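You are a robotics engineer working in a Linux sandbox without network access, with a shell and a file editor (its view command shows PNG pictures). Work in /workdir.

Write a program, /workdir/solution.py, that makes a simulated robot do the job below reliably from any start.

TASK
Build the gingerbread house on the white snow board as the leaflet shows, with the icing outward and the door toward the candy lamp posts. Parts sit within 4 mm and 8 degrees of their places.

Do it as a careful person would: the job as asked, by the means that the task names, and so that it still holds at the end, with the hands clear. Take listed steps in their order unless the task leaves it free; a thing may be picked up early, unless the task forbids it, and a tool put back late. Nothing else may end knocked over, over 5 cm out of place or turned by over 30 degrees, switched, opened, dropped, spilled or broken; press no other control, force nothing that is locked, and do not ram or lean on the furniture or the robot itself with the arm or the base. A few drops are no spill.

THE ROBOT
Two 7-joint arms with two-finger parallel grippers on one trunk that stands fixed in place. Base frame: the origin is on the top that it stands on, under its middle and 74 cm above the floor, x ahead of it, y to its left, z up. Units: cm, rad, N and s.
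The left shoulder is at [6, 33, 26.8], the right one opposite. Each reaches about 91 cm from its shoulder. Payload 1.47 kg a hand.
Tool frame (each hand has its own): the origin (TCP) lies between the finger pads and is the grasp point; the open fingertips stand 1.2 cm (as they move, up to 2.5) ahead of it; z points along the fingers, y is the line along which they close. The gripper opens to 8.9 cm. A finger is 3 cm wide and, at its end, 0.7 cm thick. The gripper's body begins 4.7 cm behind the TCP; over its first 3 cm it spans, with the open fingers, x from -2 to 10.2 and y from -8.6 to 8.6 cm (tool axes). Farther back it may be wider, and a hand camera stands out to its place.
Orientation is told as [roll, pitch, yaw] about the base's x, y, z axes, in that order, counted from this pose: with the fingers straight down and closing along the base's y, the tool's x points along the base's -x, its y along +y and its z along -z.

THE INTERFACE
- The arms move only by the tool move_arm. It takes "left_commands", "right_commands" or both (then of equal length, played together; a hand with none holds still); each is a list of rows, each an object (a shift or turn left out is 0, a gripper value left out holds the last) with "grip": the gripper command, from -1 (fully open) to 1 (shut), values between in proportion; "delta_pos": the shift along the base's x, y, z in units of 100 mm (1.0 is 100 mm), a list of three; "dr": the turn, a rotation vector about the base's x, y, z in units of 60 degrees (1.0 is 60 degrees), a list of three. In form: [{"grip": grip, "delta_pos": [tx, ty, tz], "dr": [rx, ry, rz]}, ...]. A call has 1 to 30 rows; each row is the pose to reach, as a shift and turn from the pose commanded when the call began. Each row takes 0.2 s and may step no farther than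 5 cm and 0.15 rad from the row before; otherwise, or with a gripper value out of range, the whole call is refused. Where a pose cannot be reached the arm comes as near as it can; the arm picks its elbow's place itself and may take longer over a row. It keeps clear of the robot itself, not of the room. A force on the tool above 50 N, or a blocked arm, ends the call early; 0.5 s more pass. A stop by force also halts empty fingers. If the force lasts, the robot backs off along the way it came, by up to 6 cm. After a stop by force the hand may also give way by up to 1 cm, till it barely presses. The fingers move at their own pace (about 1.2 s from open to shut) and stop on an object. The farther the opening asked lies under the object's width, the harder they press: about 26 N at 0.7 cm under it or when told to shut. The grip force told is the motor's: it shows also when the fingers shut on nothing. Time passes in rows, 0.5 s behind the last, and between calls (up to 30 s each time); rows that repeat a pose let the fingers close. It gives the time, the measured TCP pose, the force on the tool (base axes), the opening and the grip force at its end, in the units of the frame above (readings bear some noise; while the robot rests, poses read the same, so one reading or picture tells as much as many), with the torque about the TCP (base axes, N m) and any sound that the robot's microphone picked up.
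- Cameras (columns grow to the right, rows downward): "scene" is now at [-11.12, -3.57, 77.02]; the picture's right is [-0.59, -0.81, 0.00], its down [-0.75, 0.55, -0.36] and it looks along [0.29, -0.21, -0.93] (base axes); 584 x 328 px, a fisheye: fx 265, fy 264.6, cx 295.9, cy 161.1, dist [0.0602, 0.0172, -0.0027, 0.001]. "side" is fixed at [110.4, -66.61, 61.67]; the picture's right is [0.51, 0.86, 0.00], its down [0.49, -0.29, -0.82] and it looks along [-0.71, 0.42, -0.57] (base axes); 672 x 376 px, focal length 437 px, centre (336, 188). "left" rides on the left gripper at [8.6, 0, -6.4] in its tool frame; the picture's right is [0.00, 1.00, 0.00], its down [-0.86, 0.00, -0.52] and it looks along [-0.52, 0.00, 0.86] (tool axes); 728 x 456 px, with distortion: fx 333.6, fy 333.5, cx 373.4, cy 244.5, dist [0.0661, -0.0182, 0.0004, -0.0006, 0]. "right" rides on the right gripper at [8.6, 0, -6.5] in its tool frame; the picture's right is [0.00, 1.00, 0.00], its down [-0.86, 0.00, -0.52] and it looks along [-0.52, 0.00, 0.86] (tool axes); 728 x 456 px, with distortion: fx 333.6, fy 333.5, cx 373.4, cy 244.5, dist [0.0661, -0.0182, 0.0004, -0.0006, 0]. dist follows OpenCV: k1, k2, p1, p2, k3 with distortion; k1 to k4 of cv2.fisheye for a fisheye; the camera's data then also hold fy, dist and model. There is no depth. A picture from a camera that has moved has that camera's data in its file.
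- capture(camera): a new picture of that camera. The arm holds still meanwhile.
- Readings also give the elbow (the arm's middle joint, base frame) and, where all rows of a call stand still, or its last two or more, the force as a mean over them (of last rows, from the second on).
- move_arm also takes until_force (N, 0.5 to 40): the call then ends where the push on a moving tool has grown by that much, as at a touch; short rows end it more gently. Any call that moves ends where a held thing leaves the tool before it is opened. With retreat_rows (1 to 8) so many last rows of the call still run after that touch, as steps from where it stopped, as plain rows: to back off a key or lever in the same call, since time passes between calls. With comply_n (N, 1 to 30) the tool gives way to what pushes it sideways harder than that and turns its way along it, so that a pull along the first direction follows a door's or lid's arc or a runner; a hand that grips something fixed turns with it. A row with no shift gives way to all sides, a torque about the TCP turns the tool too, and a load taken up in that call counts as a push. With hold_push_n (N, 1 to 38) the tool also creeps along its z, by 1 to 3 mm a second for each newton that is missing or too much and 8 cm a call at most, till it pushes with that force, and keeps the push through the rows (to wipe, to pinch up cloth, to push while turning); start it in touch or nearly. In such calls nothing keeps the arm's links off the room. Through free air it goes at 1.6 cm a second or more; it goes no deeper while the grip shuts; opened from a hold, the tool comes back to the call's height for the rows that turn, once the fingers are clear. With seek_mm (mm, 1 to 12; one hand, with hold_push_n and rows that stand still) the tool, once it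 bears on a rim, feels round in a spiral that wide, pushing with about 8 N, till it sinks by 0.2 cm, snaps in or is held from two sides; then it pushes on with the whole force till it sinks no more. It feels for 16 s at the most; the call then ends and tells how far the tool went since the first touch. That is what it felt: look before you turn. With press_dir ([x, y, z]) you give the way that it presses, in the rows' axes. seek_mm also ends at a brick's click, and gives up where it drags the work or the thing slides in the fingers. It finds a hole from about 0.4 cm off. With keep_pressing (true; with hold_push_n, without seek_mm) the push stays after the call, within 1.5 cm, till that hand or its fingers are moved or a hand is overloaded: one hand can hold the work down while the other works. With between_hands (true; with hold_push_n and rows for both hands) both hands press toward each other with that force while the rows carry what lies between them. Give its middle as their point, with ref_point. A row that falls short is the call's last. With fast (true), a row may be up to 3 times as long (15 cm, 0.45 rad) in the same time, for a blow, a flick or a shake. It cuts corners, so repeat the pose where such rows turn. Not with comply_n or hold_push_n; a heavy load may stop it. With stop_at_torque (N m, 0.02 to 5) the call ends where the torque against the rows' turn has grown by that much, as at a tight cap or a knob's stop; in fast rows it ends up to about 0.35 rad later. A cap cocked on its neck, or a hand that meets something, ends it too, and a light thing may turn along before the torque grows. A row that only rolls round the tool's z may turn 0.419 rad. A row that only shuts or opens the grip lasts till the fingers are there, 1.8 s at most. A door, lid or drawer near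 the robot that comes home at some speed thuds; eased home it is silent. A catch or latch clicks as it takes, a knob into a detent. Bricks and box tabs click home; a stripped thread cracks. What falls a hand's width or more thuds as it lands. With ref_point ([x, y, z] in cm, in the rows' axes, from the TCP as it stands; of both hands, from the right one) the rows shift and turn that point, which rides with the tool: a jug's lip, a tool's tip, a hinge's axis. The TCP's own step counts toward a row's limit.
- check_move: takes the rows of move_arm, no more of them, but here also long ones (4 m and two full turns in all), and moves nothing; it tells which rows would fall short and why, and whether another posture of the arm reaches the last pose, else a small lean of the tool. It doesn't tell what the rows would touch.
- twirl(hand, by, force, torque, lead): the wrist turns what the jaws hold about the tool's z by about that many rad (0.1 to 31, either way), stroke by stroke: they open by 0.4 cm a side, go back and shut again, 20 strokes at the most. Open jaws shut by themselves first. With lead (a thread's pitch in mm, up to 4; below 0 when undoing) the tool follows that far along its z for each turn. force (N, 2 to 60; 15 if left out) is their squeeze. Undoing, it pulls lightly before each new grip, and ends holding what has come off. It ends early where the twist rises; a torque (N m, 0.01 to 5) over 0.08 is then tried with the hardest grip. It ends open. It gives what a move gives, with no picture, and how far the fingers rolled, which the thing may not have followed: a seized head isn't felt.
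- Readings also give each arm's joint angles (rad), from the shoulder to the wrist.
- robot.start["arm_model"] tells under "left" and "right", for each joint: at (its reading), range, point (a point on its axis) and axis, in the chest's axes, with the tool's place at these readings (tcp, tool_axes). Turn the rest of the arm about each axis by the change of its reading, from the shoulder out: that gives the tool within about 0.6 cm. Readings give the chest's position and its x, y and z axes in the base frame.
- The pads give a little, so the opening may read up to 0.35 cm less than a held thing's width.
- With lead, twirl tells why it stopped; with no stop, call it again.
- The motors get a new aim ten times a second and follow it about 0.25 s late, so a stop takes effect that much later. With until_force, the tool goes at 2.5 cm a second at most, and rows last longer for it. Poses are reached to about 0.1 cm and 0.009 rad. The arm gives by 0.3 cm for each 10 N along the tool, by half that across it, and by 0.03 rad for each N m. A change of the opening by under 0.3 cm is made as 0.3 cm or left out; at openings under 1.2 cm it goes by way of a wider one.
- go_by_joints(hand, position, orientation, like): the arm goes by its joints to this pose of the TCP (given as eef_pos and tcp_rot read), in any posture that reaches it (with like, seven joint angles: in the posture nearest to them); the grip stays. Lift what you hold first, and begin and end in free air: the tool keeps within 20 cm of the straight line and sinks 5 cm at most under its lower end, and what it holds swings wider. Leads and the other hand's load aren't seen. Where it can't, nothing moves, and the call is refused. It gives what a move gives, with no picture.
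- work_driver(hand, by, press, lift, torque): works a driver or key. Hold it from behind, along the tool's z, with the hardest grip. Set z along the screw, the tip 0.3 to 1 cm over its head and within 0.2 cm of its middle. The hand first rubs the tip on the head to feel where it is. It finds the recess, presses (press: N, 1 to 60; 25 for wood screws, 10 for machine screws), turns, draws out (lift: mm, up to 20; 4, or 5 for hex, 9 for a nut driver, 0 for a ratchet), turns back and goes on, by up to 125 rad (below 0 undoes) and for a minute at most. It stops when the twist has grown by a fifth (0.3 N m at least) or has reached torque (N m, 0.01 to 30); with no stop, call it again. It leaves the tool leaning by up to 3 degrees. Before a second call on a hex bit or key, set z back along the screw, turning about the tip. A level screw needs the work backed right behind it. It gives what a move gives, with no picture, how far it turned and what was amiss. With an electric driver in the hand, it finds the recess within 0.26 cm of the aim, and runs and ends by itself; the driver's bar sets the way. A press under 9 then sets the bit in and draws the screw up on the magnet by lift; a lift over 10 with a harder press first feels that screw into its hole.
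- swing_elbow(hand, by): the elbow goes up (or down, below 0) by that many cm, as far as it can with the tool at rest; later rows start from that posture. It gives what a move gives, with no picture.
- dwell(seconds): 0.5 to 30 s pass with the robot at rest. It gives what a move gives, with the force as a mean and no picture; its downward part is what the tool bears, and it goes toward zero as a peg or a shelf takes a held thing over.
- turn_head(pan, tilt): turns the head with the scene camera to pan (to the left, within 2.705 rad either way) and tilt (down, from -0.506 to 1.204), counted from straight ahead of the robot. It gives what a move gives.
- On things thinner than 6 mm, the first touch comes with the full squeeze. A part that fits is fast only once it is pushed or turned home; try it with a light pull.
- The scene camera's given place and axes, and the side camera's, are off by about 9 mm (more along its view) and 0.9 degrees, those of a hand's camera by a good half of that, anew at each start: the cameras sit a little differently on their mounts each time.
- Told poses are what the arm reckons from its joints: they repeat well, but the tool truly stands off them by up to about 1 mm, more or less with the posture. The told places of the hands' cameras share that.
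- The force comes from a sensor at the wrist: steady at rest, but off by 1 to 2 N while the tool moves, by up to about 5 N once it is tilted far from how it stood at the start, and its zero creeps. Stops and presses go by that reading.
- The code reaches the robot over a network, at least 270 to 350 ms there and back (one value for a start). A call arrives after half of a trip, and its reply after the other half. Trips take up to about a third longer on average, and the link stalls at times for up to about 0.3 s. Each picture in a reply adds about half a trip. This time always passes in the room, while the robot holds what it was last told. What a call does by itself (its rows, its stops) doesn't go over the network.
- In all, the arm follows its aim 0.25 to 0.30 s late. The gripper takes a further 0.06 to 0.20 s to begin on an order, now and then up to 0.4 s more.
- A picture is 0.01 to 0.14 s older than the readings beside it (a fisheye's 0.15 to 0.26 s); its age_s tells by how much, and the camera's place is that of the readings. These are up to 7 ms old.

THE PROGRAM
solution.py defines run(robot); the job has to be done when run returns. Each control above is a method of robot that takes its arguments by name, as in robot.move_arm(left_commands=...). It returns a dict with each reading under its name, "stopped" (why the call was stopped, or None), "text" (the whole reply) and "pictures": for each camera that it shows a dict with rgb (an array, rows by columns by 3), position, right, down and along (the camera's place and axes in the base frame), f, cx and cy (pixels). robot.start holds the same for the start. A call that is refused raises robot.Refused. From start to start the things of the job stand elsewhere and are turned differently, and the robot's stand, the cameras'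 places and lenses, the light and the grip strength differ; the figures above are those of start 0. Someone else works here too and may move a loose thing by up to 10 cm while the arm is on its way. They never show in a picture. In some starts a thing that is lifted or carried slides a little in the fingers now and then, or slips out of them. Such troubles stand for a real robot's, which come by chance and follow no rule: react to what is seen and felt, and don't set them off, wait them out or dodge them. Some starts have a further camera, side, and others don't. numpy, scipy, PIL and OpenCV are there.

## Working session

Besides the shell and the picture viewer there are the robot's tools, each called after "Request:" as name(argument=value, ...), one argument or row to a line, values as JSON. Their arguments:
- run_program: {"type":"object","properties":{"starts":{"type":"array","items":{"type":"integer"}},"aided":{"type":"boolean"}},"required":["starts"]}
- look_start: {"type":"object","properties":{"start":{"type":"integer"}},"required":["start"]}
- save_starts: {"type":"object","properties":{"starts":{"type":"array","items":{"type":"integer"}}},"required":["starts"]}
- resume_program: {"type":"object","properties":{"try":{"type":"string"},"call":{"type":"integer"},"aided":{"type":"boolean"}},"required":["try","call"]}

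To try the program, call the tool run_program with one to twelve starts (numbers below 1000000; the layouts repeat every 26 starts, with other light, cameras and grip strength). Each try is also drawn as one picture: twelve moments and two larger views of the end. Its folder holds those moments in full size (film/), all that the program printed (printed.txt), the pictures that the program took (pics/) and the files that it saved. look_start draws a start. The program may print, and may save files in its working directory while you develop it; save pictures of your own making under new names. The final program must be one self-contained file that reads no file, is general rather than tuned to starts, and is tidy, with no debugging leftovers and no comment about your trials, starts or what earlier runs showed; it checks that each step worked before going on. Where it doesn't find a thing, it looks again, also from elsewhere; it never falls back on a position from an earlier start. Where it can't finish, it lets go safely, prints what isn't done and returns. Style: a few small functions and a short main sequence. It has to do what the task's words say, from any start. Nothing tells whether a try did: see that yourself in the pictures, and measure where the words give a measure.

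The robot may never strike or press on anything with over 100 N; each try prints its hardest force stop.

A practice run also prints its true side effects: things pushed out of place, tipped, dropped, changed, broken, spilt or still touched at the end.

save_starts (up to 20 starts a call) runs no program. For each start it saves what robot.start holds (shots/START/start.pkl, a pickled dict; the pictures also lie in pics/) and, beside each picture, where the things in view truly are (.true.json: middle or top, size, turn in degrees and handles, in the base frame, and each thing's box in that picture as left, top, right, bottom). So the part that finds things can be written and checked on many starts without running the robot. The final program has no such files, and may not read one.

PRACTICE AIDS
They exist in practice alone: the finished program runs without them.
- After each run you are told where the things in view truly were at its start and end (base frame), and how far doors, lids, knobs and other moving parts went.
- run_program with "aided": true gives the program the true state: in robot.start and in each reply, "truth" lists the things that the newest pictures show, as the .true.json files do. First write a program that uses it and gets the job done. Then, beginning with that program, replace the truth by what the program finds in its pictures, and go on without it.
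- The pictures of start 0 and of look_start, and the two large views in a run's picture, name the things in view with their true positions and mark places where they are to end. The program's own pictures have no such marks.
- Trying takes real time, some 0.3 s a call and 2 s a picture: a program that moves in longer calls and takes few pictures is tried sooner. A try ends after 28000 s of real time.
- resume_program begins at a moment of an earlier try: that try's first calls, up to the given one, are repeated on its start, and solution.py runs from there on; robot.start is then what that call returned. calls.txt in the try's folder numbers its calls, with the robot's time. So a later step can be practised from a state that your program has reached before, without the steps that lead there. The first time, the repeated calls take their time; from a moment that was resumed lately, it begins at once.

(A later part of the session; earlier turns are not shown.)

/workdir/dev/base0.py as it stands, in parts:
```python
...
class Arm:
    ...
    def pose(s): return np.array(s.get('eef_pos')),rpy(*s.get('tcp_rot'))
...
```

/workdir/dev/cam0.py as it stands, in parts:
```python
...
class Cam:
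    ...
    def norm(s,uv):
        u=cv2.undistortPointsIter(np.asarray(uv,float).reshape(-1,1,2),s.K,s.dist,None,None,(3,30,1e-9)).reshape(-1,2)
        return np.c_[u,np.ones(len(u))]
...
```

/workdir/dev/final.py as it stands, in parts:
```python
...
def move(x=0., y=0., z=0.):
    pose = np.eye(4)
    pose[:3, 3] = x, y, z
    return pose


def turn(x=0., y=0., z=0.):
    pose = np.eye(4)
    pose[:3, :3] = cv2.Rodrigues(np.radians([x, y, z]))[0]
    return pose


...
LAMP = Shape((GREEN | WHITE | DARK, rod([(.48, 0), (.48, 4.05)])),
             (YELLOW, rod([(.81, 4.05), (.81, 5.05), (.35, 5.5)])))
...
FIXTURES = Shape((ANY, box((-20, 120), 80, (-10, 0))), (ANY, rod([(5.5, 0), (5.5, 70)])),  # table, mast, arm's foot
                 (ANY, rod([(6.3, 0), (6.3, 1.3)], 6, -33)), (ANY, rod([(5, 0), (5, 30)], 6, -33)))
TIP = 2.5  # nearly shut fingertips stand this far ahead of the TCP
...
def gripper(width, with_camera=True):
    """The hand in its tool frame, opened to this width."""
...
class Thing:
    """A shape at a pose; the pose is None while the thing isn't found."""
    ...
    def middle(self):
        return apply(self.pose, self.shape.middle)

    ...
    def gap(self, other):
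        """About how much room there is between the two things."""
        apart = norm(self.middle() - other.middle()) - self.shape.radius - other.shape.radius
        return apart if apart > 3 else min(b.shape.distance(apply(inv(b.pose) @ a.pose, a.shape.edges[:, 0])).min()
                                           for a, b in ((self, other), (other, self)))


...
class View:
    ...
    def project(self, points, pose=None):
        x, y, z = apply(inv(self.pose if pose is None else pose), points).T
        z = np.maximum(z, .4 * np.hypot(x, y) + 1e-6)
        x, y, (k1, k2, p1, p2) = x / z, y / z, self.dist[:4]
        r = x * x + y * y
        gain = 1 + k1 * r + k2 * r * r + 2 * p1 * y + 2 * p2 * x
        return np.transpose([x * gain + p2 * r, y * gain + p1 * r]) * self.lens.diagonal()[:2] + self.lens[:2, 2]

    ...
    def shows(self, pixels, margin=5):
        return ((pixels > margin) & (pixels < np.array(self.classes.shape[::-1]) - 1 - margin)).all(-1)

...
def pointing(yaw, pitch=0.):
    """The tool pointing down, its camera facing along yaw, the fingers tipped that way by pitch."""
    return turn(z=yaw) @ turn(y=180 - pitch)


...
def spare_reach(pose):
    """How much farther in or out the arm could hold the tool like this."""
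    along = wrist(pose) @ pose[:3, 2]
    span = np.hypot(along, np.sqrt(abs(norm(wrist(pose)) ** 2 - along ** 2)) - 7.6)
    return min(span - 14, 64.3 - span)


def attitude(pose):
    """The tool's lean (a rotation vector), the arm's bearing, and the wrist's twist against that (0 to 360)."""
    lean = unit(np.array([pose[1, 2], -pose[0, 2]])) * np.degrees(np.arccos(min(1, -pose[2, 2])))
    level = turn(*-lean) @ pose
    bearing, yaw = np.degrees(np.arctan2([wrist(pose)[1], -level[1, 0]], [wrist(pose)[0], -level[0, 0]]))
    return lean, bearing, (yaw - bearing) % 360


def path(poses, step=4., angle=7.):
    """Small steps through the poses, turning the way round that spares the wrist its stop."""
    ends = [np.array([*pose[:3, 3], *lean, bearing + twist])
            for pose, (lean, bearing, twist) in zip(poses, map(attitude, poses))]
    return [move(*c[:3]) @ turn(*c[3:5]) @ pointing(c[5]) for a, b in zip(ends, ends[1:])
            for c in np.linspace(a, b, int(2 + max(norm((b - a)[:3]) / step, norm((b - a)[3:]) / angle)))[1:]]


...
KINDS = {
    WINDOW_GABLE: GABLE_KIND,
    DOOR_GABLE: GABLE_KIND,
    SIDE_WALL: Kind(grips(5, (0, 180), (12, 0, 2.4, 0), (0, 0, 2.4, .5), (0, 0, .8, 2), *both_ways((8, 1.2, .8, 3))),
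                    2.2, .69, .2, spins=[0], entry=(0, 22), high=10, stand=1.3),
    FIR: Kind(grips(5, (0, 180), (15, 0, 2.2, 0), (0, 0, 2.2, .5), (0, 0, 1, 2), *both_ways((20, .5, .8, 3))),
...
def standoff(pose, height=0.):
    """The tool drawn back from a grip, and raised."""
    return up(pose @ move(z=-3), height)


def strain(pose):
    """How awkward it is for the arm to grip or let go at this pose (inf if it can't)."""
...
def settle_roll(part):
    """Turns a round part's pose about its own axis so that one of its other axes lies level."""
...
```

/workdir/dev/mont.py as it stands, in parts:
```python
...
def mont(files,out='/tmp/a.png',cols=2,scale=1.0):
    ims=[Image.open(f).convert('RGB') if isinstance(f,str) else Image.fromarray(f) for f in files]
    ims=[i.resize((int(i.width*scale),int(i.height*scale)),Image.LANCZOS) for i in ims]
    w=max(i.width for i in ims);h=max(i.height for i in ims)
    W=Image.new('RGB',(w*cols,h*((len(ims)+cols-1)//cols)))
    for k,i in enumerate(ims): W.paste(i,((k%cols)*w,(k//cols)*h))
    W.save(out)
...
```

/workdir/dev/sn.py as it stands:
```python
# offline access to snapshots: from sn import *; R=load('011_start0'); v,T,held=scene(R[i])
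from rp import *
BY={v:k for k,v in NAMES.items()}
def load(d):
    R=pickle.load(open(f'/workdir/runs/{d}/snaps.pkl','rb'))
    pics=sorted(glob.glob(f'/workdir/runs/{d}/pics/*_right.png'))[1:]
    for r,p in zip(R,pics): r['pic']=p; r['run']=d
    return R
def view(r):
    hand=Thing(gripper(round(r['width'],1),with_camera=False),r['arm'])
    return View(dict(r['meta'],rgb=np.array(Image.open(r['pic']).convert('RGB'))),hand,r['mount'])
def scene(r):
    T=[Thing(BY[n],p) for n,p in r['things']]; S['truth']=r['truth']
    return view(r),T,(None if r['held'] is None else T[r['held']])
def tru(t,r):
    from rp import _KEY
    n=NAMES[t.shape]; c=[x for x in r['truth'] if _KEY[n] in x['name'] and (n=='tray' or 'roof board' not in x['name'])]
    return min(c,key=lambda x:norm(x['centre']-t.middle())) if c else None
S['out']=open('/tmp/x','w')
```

View /tmp/a.png

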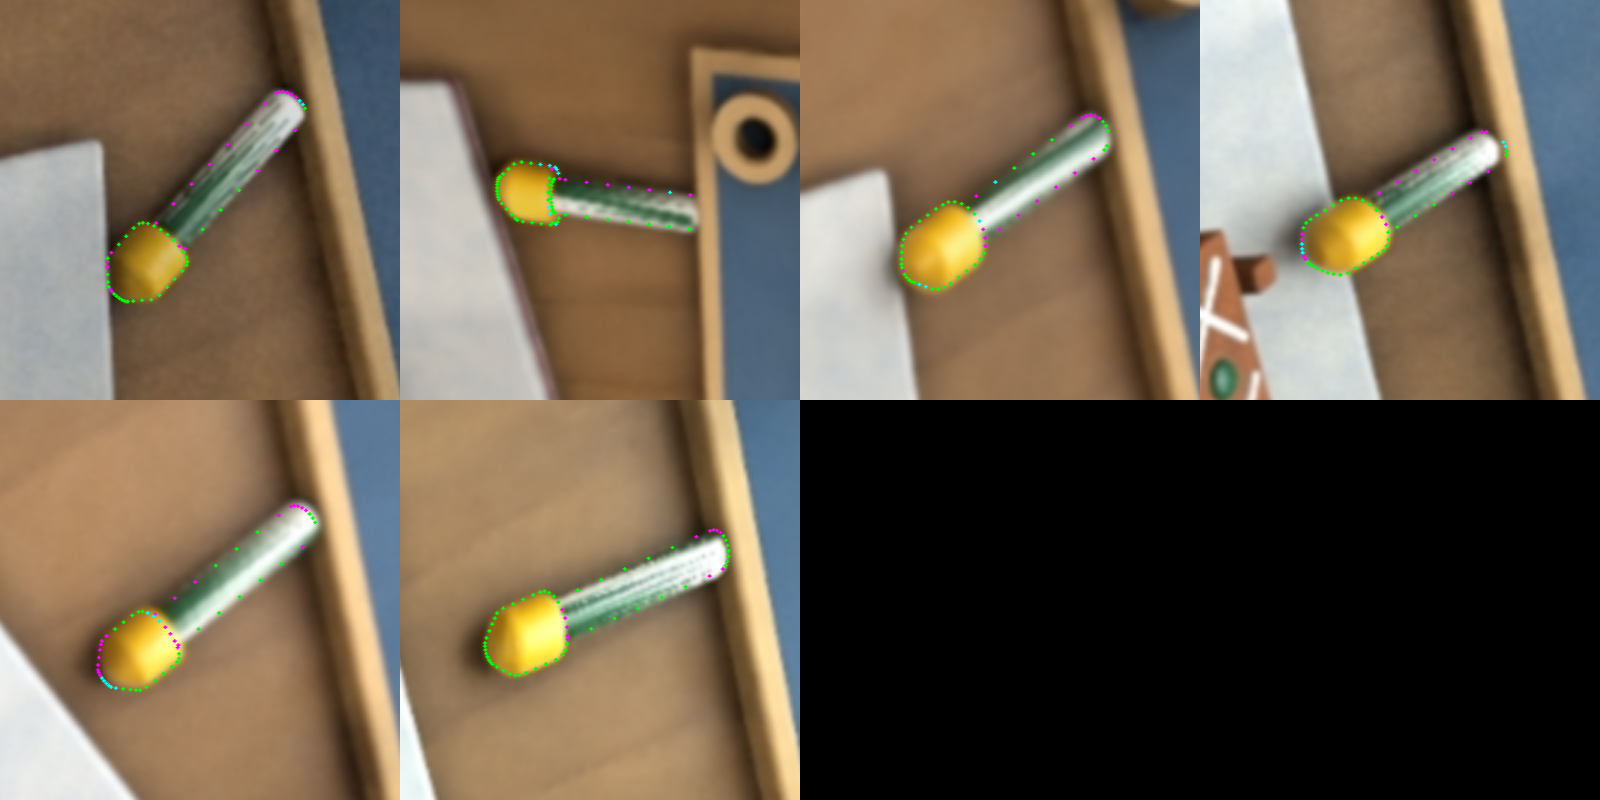

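```bash
cd /workdir/dev; cat > /tmp/q4.py <<'E'
import sys; sys.path.insert(0,'/workdir/dev')
from sn import *
import builtins; print=builtins.print
K=KINDS[LAMP]
for s in 260,265,270,273,275,284:
    R=load(f'022_start{s}'); T=scene(R[-1])[1]; F=Thing(FIXTURES,np.eye(4))
    for P in [t for t in T if t.shape is LAMP and t.middle()[2]<2]:
        settle_roll(P); O=[F]+[t for t in T if t is not P]; N=['fix']+[NAMES[t.shape] for t in O[1:]]
        print('==',s,P.middle(),P.pose[:3,2])
        for g,d in K.grips:
            p=P.pose@g; lean,b,tw=attitude(p); rel=np.degrees(np.arccos(-g[2,2]))
            if norm(lean)>60 or abs(p[2,1])>.3: continue
            gaps=np.array([[Thing(gripper(K.opening),q).gap(t) for t in O] for q in (p@move(z=-.4),standoff(p),standoff(p,5))]).min(0)
            if d>=2 and abs(p[2,1])<.1 and s in (260,284): print(f' rel {rel:.0f} d{d} lean {norm(lean):.0f} twist {tw:.0f} spare {spare_reach(p):.1f} strain {strain(p):.1f}',[(N[i],round(float(gaps[i]),2)) for i in np.flatnonzero(gaps<.4)])
E
python3 /tmp/q4.py
```

```text
== 260 [ 34.62 -24.69   0.69] [0.91 0.4  0.09]
 rel 30 d2 lean 55 twist 184 spare 15.1 strain 2.5 [('fix', -2.91), ('board', -0.62), ('side', -2.74), ('door', -2.13), ('window', -0.33), ('roof', -2.9), ('roof', -2.49), ('stick', -2.81)]
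 rel 30 d3 lean 55 twist 184 spare 15.5 strain 2.5 [('fix', -2.28), ('board', -0.59), ('side', -2.41), ('door', -2.55), ('window', -0.3), ('roof', -3.08), ('roof', -2.67), ('stick', -2.81)]
 rel 45 d2 lean 40 twist 185 spare 21.5 strain 1.3 [('fix', -0.16), ('board', -0.64), ('side', -0.91), ('door', -1.81), ('roof', -2.19), ('roof', -0.82), ('stick', -1.46)]
 rel 45 d3 lean 40 twist 185 spare 22.0 strain 1.3 [('fix', 0.37), ('board', -0.58), ('side', -1.23), ('door', -1.11), ('roof', -1.58), ('roof', -0.49), ('stick', -1.11)]
 rel 58 d2 lean 27 twist 185 spare 22.9 strain 0.6 [('fix', 0.12), ('board', -0.4), ('side', -1.13), ('door', -0.86), ('roof', -0.85), ('roof', -0.19), ('stick', -0.73)]
 rel 58 d3 lean 27 twist 185 spare 22.3 strain 0.6 [('board', -0.33), ('side', -1.13), ('door', -0.86), ('roof', -0.85), ('roof', 0.27), ('stick', -0.44)]
 rel 72 d2 lean 13 twist 186 spare 16.2 strain 0.2 [('board', -0.39), ('side', -0.04), ('door', -0.31), ('roof', -0.8), ('stick', 0.24)]
 rel 72 d3 lean 13 twist 186 spare 15.5 strain 0.2 [('board', -0.19), ('side', 0.05), ('door', -0.22), ('roof', -0.84)]
 rel 30 d2 lean 55 twist 4 spare 15.1 strain inf [('fix', -0.41), ('board', -0.37), ('side', -2.74), ('door', -2.13), ('window', -0.33), ('roof', -2.9), ('roof', -2.49), ('stick', -2.81)]
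 rel 30 d3 lean 55 twist 4 spare 15.5 strain inf [('fix', 0.22), ('board', -0.42), ('side', -2.41), ('door', -2.55), ('window', -0.3), ('roof', -3.08), ('roof', -2.67), ('stick', -2.81)]
 rel 45 d2 lean 40 twist 5 spare 21.5 strain inf [('fix', -0.16), ('board', -0.34), ('side', -0.28), ('door', -1.81), ('roof', -2.19), ('roof', -0.82), ('stick', -1.46)]
 rel 45 d3 lean 40 twist 5 spare 22.0 strain inf [('fix', 0.37), ('board', -0.39), ('door', -1.11), ('roof', -1.58), ('roof', -0.49), ('stick', -1.11)]
 rel 58 d2 lean 27 twist 5 spare 22.9 strain inf [('fix', 0.12), ('board', -0.4), ('door', 0.27), ('roof', 0.19)]
 rel 58 d3 lean 27 twist 5 spare 22.3 strain inf [('board', -0.33)]
 rel 72 d2 lean 13 twist 6 spare 16.2 strain inf [('board', -0.39)]
 rel 72 d3 lean 13 twist 6 spare 15.5 strain inf [('board', -0.19)]
== 265 [ 34.74 -27.42   0.7 ] [ 0.99 -0.05  0.11]
== 270 [ 34.66 -26.65   1.14] [0.95 0.14 0.29]
== 273 [ 34.66 -18.22   1.52] [0.94 0.01 0.34]
== 275 [ 34.85 -23.13   0.76] [0.97 0.23 0.1 ]
== 284 [ 34.77 -24.86   0.68] [ 0.99 -0.05  0.1 ]
 rel 30 d2 lean 54 twist 170 spare 15.9 strain 2.5 [('fix', -2.75), ('board', -1.08), ('side', -2.24), ('door', -2.62), ('roof', -2.31), ('roof', -2.56), ('stick', -2.32)]
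 rel 30 d3 lean 54 twist 170 spare 16.3 strain 2.5 [('fix', -2.12), ('board', -0.98), ('side', -2.05), ('door', -3.07), ('roof', -2.41), ('roof', -3.2), ('stick', -2.69)]
 rel 45 d2 lean 39 twist 169 spare 22.2 strain 1.3 [('fix', -0.13), ('board', -0.26), ('side', 0.11), ('door', -1.29), ('roof', -0.28), ('roof', -1.0), ('stick', -0.69)]
 rel 45 d3 lean 39 twist 169 spare 22.7 strain 1.3 [('fix', 0.39), ('board', -0.09), ('door', -0.58), ('roof', -0.28), ('roof', -0.38), ('stick', -0.15)]
 rel 58 d2 lean 26 twist 167 spare 22.2 strain 0.6 [('fix', 0.14), ('roof', -0.28), ('roof', -0.38), ('stick', 0.04)]
 rel 58 d3 lean 26 twist 167 spare 21.7 strain 0.6 [('roof', 0.18), ('roof', -0.38), ('stick', 0.04)]
 rel 72 d2 lean 12 twist 165 spare 15.7 strain 0.2 [('roof', -0.38), ('stick', 0.22)]
 rel 72 d3 lean 12 twist 165 spare 15.1 strain 0.2 [('roof', -0.37)]
 rel 30 d2 lean 54 twist 350 spare 15.9 strain inf [('fix', -0.39), ('board', 0.06), ('side', -2.24), ('door', -2.62), ('roof', -2.31), ('roof', -2.56), ('stick', -2.32)]
 rel 30 d3 lean 54 twist 350 spare 16.3 strain inf [('fix', 0.24), ('side', -2.05), ('door', -3.07), ('roof', -2.41), ('roof', -3.2), ('stick', -2.69)]
 rel 45 d2 lean 39 twist 349 spare 22.2 strain inf [('fix', -0.13), ('side', 0.11), ('door', -1.29), ('roof', 0.36), ('roof', -1.0), ('stick', -0.69)]
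 rel 45 d3 lean 39 twist 349 spare 22.7 strain inf [('fix', 0.39), ('door', -0.58), ('roof', -0.29), ('stick', -0.15)]
 rel 58 d2 lean 26 twist 347 spare 22.2 strain inf [('fix', 0.14)]
 rel 58 d3 lean 26 twist 347 spare 21.7 strain inf []
 rel 72 d2 lean 12 twist 345 spare 15.7 strain inf []
 rel 72 d3 lean 12 twist 345 spare 15.1 strain inf []
```

```bash
cd /workdir/dev; cat > /tmp/q3.py <<'E'
import sys; sys.path.insert(0,'/workdir/dev')
from sn import *
ims=[]
R=load('022_start275'); T=scene(R[-1])[1]; m=np.array([12.2,-23.9,.7])
for r in R[:7]+R[-21:]:
    v=view(r); c=v.project(m[None])[0]
    if v.shows(c,5):
        im=cv2.resize((np.clip(v.rgb,0,1)*255).astype(np.uint8),None,fx=2,fy=2); x,y=np.int32(c*2); im=cv2.copyMakeBorder(im,200,200,200,200,0)[y+40:y+360,x+40:x+360].copy(); cv2.putText(im,str(r['n']),(5,20),0,.7,(255,255,0),2); ims.append(im)
mont(ims[:15],'/tmp/a.png',5)
E
python3 /tmp/q3.py; grep "best lamp" ../runs/022_start275/out.txt | head -8 | cut -c1-150; python3 -c "
import pickle
st,_=pickle.load(open('/workdir/runs/022_start275/calls.pkl','rb'))
for j in st['arm_model']['right']['joints'] if 'joints' in st['arm_model']['right'] else [st['arm_model']['right']]: print(j)"
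```

```text
[18 38s]   best lamp [(295, 404), (158, 322), (142, 319)] at(34.9 -23.1 0.7) tilt 84 ERR(0.1 -0.1 0.0) ttilt 86
[18 38s]   best lamp [(0, 53), (0, 56), (0, 63)] None
[33 78s]   best lamp [(573, 836), (319, 628), (292, 635)] at(34.8 -23.2 0.7) tilt 84 ERR(0.0 -0.2 0.0) ttilt 86
[33 78s]   best lamp [(70, 316), (68, 363), (45, 306)] None
[48 129s]   best lamp [(804, 1218), (425, 893), (392, 904)] at(34.9 -23.1 0.7) tilt 83 ERR(0.1 -0.1 0.0) ttilt 86
[48 129s]   best lamp [(123, 497), (85, 424), (70, 416)] at(12.7 -24.0 1.0) tilt 81 ERR(0.5 -0.1 0.3) ttilt 86
[280 685s]   best lamp [(246, 397), (119, 290), (97, 301)] at(34.9 -23.1 0.7) tilt 84 ERR(0.1 -0.1 0.0) ttilt 86
[280 685s]   best lamp [(9, 147), (7, 140)] None
{'at': [-1.06221, -0.31503, 0.44558, 2.1129, 0.13544, 1.31668, 2.47016], 'range': [[-3.05433, 3.05433], [-2.02458, 2.05949], [-3.05433, 3.05433], [-0.05236, 3.15905], [-3.05433, 3.05433], [-1.65806, 3.10669], [-3.05433, 3.05433]], 'point': [[6.0, -33.0, 0.0], [6.0, -33.0, 0.0], [1.58, -25.07, 27.86], [5.75, -27.9, 29.33], [33.89, -48.88, 28.16], [33.89, -48.88, 28.16], [39.83, -53.62, 18.46]], 'axis': [[0.0, 0.0, 1.0], [0.8735, 0.4869, 0.0], [-0.1508, 0.2706, 0.9508], [0.5886, 0.7973, -0.1335], [0.7582, -0.6018, -0.2511], [0.6211, 0.7837, -0.0028], [-0.0014, -0.0024, -1.0]], 'slides': [False, False, False, False, False, False, False], 'tcp': [39.81, -53.66, 3.48], 'tool_axes': [[-1.0, -0.0013, 0.0014], [-0.0013, 1.0, -0.0024], [-0.0014, -0.0024, -1.0]]}
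```

View /tmp/a.png

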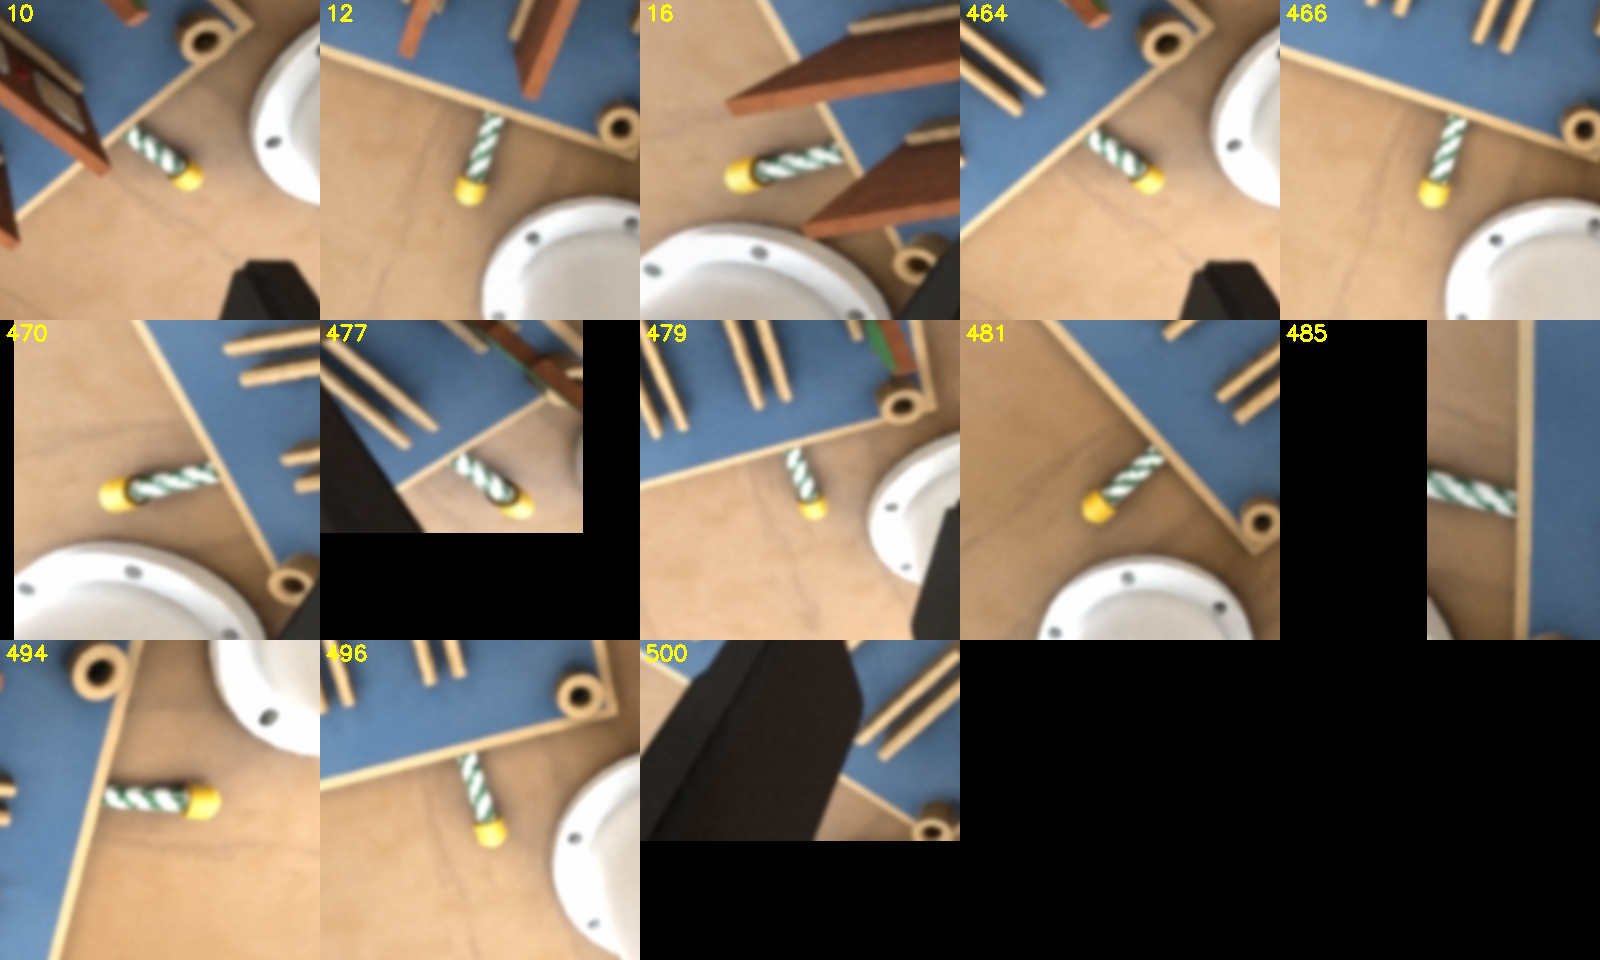

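```bash
cd /workdir/dev; cat > /tmp/q5.py <<'E'
import sys; sys.path.insert(0,'/workdir/dev')
from sn import *
import builtins; print=builtins.print
def hsv(v,pts):
    px=v.project(pts).round().astype(int); px=px[v.shows(px)]
    return cv2.cvtColor(v.rgb,cv2.COLOR_RGB2HSV)[px[:,1],px[:,0]]
R=load('022_start275'); g=np.random.default_rng(0)
A=np.vstack([hsv(view(r),np.array([10.2,-23.85,.8])+g.uniform(-.4,.4,(60,3))) for r in R[:7] if r['n'] in (10,12,16)])
print('pale head',np.percentile(A,[10,30,50,70,90],axis=0).T)
# share of pixels that the wider class would add, per run
for d in sorted(glob.glob('/workdir/runs/022_*'))+sorted(glob.glob('/workdir/runs/021_*')):
    R=load(d.split('/')[-1]); o=[]
    H=np.vstack([cv2.cvtColor(view(r).rgb,cv2.COLOR_RGB2HSV)[::2,::2].reshape(-1,3) for r in R[:7]]); h,s,v=H.T
    old=(h>=38)&(h<=65)&(s>=.58)&(v>=.13)
    print(d[-8:],old.sum(),[int(((h>=a)&(h<=65)&(s>=b)&(v>=.5)&~old).sum()) for a,b in ((42,.35),(45,.35),(47,.3),(45,.45))])
E
python3 /tmp/q5.py
```

```text
pale head [[43.41 51.24 55.68 58.48 85.44]
 [ 0.13  0.4   0.47  0.51  0.59]
 [ 0.47  0.8   0.99  1.    1.  ]]
start260 1111 [86, 79, 73, 70]
start261 917 [85, 69, 59, 55]
start262 1065 [312, 214, 302, 120]
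start263 832 [83, 74, 76, 48]
start265 807 [76, 63, 43, 54]
start266 1000 [98, 79, 74, 60]
start267 1039 [107, 90, 79, 68]
start270 943 [127, 117, 112, 89]
start273 1137 [203, 150, 144, 124]
start275 816 [190, 170, 169, 107]
start281 849 [73, 57, 58, 44]
start284 1138 [170, 141, 148, 76]
1_start0 1002 [161, 143, 136, 114]
1_start1 937 [46, 28, 11, 26]
start101 763 [99, 76, 63, 66]
1_start4 918 [122, 107, 111, 80]
```

```bash
cd /workdir/dev; cat > /tmp/q6.py <<'E'
import sys; sys.path.insert(0,'/workdir/dev')
from sn import *
import builtins; print=builtins.print
for s in 260,265,270,273,275,284:
    R=load(f'022_start{s}'); T=scene(R[-1])[1]; F=Thing(FIXTURES,np.eye(4))
    L=[t for t in T if t.shape is LAMP and t.middle()[2]<2 and t.middle()[0]>20]
    if s==275: L.append(Thing(LAMP,move(12.2,-23.9,.7)@turn(z=182)@turn(y=86)@move(z=-2.75))); T=[t for t in T if t.middle()[0]>15]
    for P in L:
        settle_roll(P); O=[F]+[t for t in T if t is not P]; N=['fix']+[NAMES[t.shape] for t in O[1:]]
        print('==',s,P.middle(),P.pose[:3,2]); out=[]
        for flip in 0,180:
          for pitch in -45,-35,-25,-12,0,12,25,35,45:
            best=None
            for at in 1.2,1.6,2,2.3:
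              for sink in .3,:
                # tool comes from the lamp's +x side (up); lowest corner of the tip lies 'sink' below the axis
                g=move(z=at)@turn(y=90)@pointing(flip,pitch)@move(0,0,(sink-1.5*abs(np.sin(np.radians(pitch))))/np.cos(np.radians(pitch))-TIP)
                p=P.pose@g
                gaps=np.array([[Thing(gripper(2.2),q).gap(t) for t in O] for q in (p,standoff(p),standoff(p,5))]).min(0)
                fx=gaps[0]; gaps[0]+=1
                if best is None or gaps.min()>best[0]: best=gaps.min(),at,N[gaps.argmin()],fx
            lean,b,tw=attitude(p)
            if best[0]>.1 and spare_reach(p)>0: out.append(f'f{flip} p{pitch} lean{norm(lean):.0f} tw{tw:.0f} sp{spare_reach(p):.0f} gap{best[0]:.1f}{best[2]}@{best[1]} t{best[3]:.2f}')
        print(*out,sep='\n')
E
python3 /tmp/q6.py
```

```text
== 260 [ 34.62 -24.69   0.69] [0.91 0.4  0.09]
f0 p0 lean5 tw188 sp5 gap0.1rack@2.3 t0.22
f180 p-35 lean30 tw5 sp23 gap0.5rack@1.2 t0.40
f180 p-25 lean20 tw6 sp18 gap0.3board@2 t0.46
f180 p-12 lean7 tw7 sp11 gap0.2rack@2.3 t0.49
f180 p0 lean5 tw8 sp5 gap0.1rack@2.3 t0.22
== 265 [ 34.74 -27.42   0.7 ] [ 0.99 -0.05  0.11]
f0 p0 lean6 tw164 sp4 gap0.6rack@2.3 t0.20
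f0 p12 lean6 tw167 sp10 gap0.8rack@2.3 t0.52
f0 p25 lean19 tw169 sp16 gap0.8rack@2.3 t0.53
f0 p35 lean29 tw170 sp21 gap0.8rack@1.2 t0.42
f180 p-35 lean29 tw350 sp21 gap0.8rack@1.2 t0.42
f180 p-25 lean19 tw349 sp16 gap0.8rack@2.3 t0.53
f180 p-12 lean6 tw347 sp10 gap0.8rack@2.3 t0.52
f180 p0 lean6 tw344 sp4 gap0.6rack@2.3 t0.20
== 270 [ 34.66 -26.65   1.14] [0.95 0.14 0.29]
f0 p12 lean5 tw176 sp5 gap0.5rack@2.3 t0.89
f180 p-45 lean28 tw357 sp22 gap1.0rack@1.2 t0.94
f180 p-35 lean18 tw357 sp16 gap0.9board@2 t1.11
f180 p-25 lean8 tw356 sp11 gap0.6rack@2.3 t1.17
f180 p-12 lean5 tw356 sp5 gap0.5rack@2.3 t0.89
== 273 [ 34.66 -18.22   1.52] [0.94 0.01 0.34]
f0 p-12 lean32 tw134 sp0 gap0.4rack@2.3 t0.60
f0 p0 lean20 tw143 sp3 gap0.4board@2.3 t0.59
f0 p12 lean8 tw150 sp7 gap0.4rack@2 t1.09
f180 p-45 lean25 tw340 sp22 gap0.7door@1.2 t1.33
f180 p-35 lean15 tw338 sp17 gap0.9rack@1.2 t1.27
f180 p-25 lean5 tw335 sp13 gap0.6rack@1.6 t1.36
f180 p-12 lean8 tw330 sp7 gap0.4rack@2 t1.09
f180 p0 lean20 tw323 sp3 gap0.4board@2.3 t0.59
f180 p12 lean32 tw314 sp0 gap0.4rack@2.3 t0.60
== 275 [ 34.85 -23.13   0.76] [0.97 0.23 0.1 ]
f0 p-12 lean18 tw173 sp1 gap0.2rack@2.3 t0.28
f0 p0 lean6 tw174 sp6 gap0.3rack@2.3 t0.27
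f180 p-35 lean29 tw356 sp23 gap0.9rack@2 t0.55
f180 p-25 lean19 tw356 sp18 gap0.7rack@2.3 t0.57
f180 p-12 lean6 tw355 sp12 gap0.4rack@2.3 t0.56
f180 p0 lean6 tw354 sp6 gap0.3rack@2.3 t0.27
f180 p12 lean18 tw353 sp1 gap0.2rack@2.3 t0.28
== 275 [ 12.2 -23.9   0.7] [-1.   -0.03  0.07]
f0 p-35 lean39 tw340 sp6 gap0.1rack@2.3 t0.26
f0 p-25 lean29 tw336 sp1 gap0.4rack@2.3 t0.27
f180 p25 lean29 tw156 sp1 gap0.4rack@2.3 t0.27
== 284 [ 34.77 -24.86   0.68] [ 0.99 -0.05  0.1 ]
f0 p-12 lean18 tw154 sp1 gap0.5rack@2.3 t0.19
f0 p0 lean6 tw159 sp5 gap0.6rack@2.3 t0.19
f180 p-45 lean39 tw348 sp23 gap0.9door@1.2 t0.41
f180 p-35 lean29 tw347 sp22 gap1.3rack@2.3 t0.50
f180 p-25 lean19 tw346 sp17 gap0.8rack@2.3 t0.49
f180 p-12 lean6 tw343 sp11 gap0.8rack@2.3 t0.49
f180 p0 lean6 tw339 sp5 gap0.6rack@2.3 t0.19
f180 p12 lean18 tw334 sp1 gap0.5rack@2.3 t0.19
```

```bash
cd /workdir/dev; cat > /tmp/q7.py <<'E'
import sys; sys.path.insert(0,'/workdir/dev')
from sn import *
ims=[]
for s in 260,275,281,284:
    R=load(f'022_start{s}'); V=[view(r) for r in R[-7:]] if s!=281 else [view(r) for r in R[:7]]
    X,Y=np.meshgrid(np.arange(-5,100,.14),np.arange(25,-55,-.14)); P=np.c_[X.ravel(),Y.ravel(),np.zeros(X.size)]
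    A=[]
    for v in V:
        px=v.project(P).round().astype(int); ok=v.shows(px); c=v.rgb[px[:,1]*ok,px[:,0]*ok].copy(); c[~ok|(c.max(1)<.2)]=np.nan; A.append(c)
    im=(np.nan_to_num(np.nanmedian(A,0)).reshape(*X.shape,3)*255).astype(np.uint8).copy()
    for x in range(0,100,10): cv2.line(im,(int((x+5)/.14),0),(int((x+5)/.14),600),(0,255,0),1); cv2.putText(im,str(x),(int((x+5)/.14),12),0,.45,(255,255,0))
    for y in range(-50,25,10): cv2.line(im,(0,int((25-y)/.14)),(800,int((25-y)/.14)),(0,255,0),1); cv2.putText(im,str(y),(0,int((25-y)/.14)),0,.45,(255,255,0))
    ims.append(im)
mont(ims,'/tmp/a.png',2)
E
python3 /tmp/q7.py 2>/dev/null
```

```text
(no output)
```

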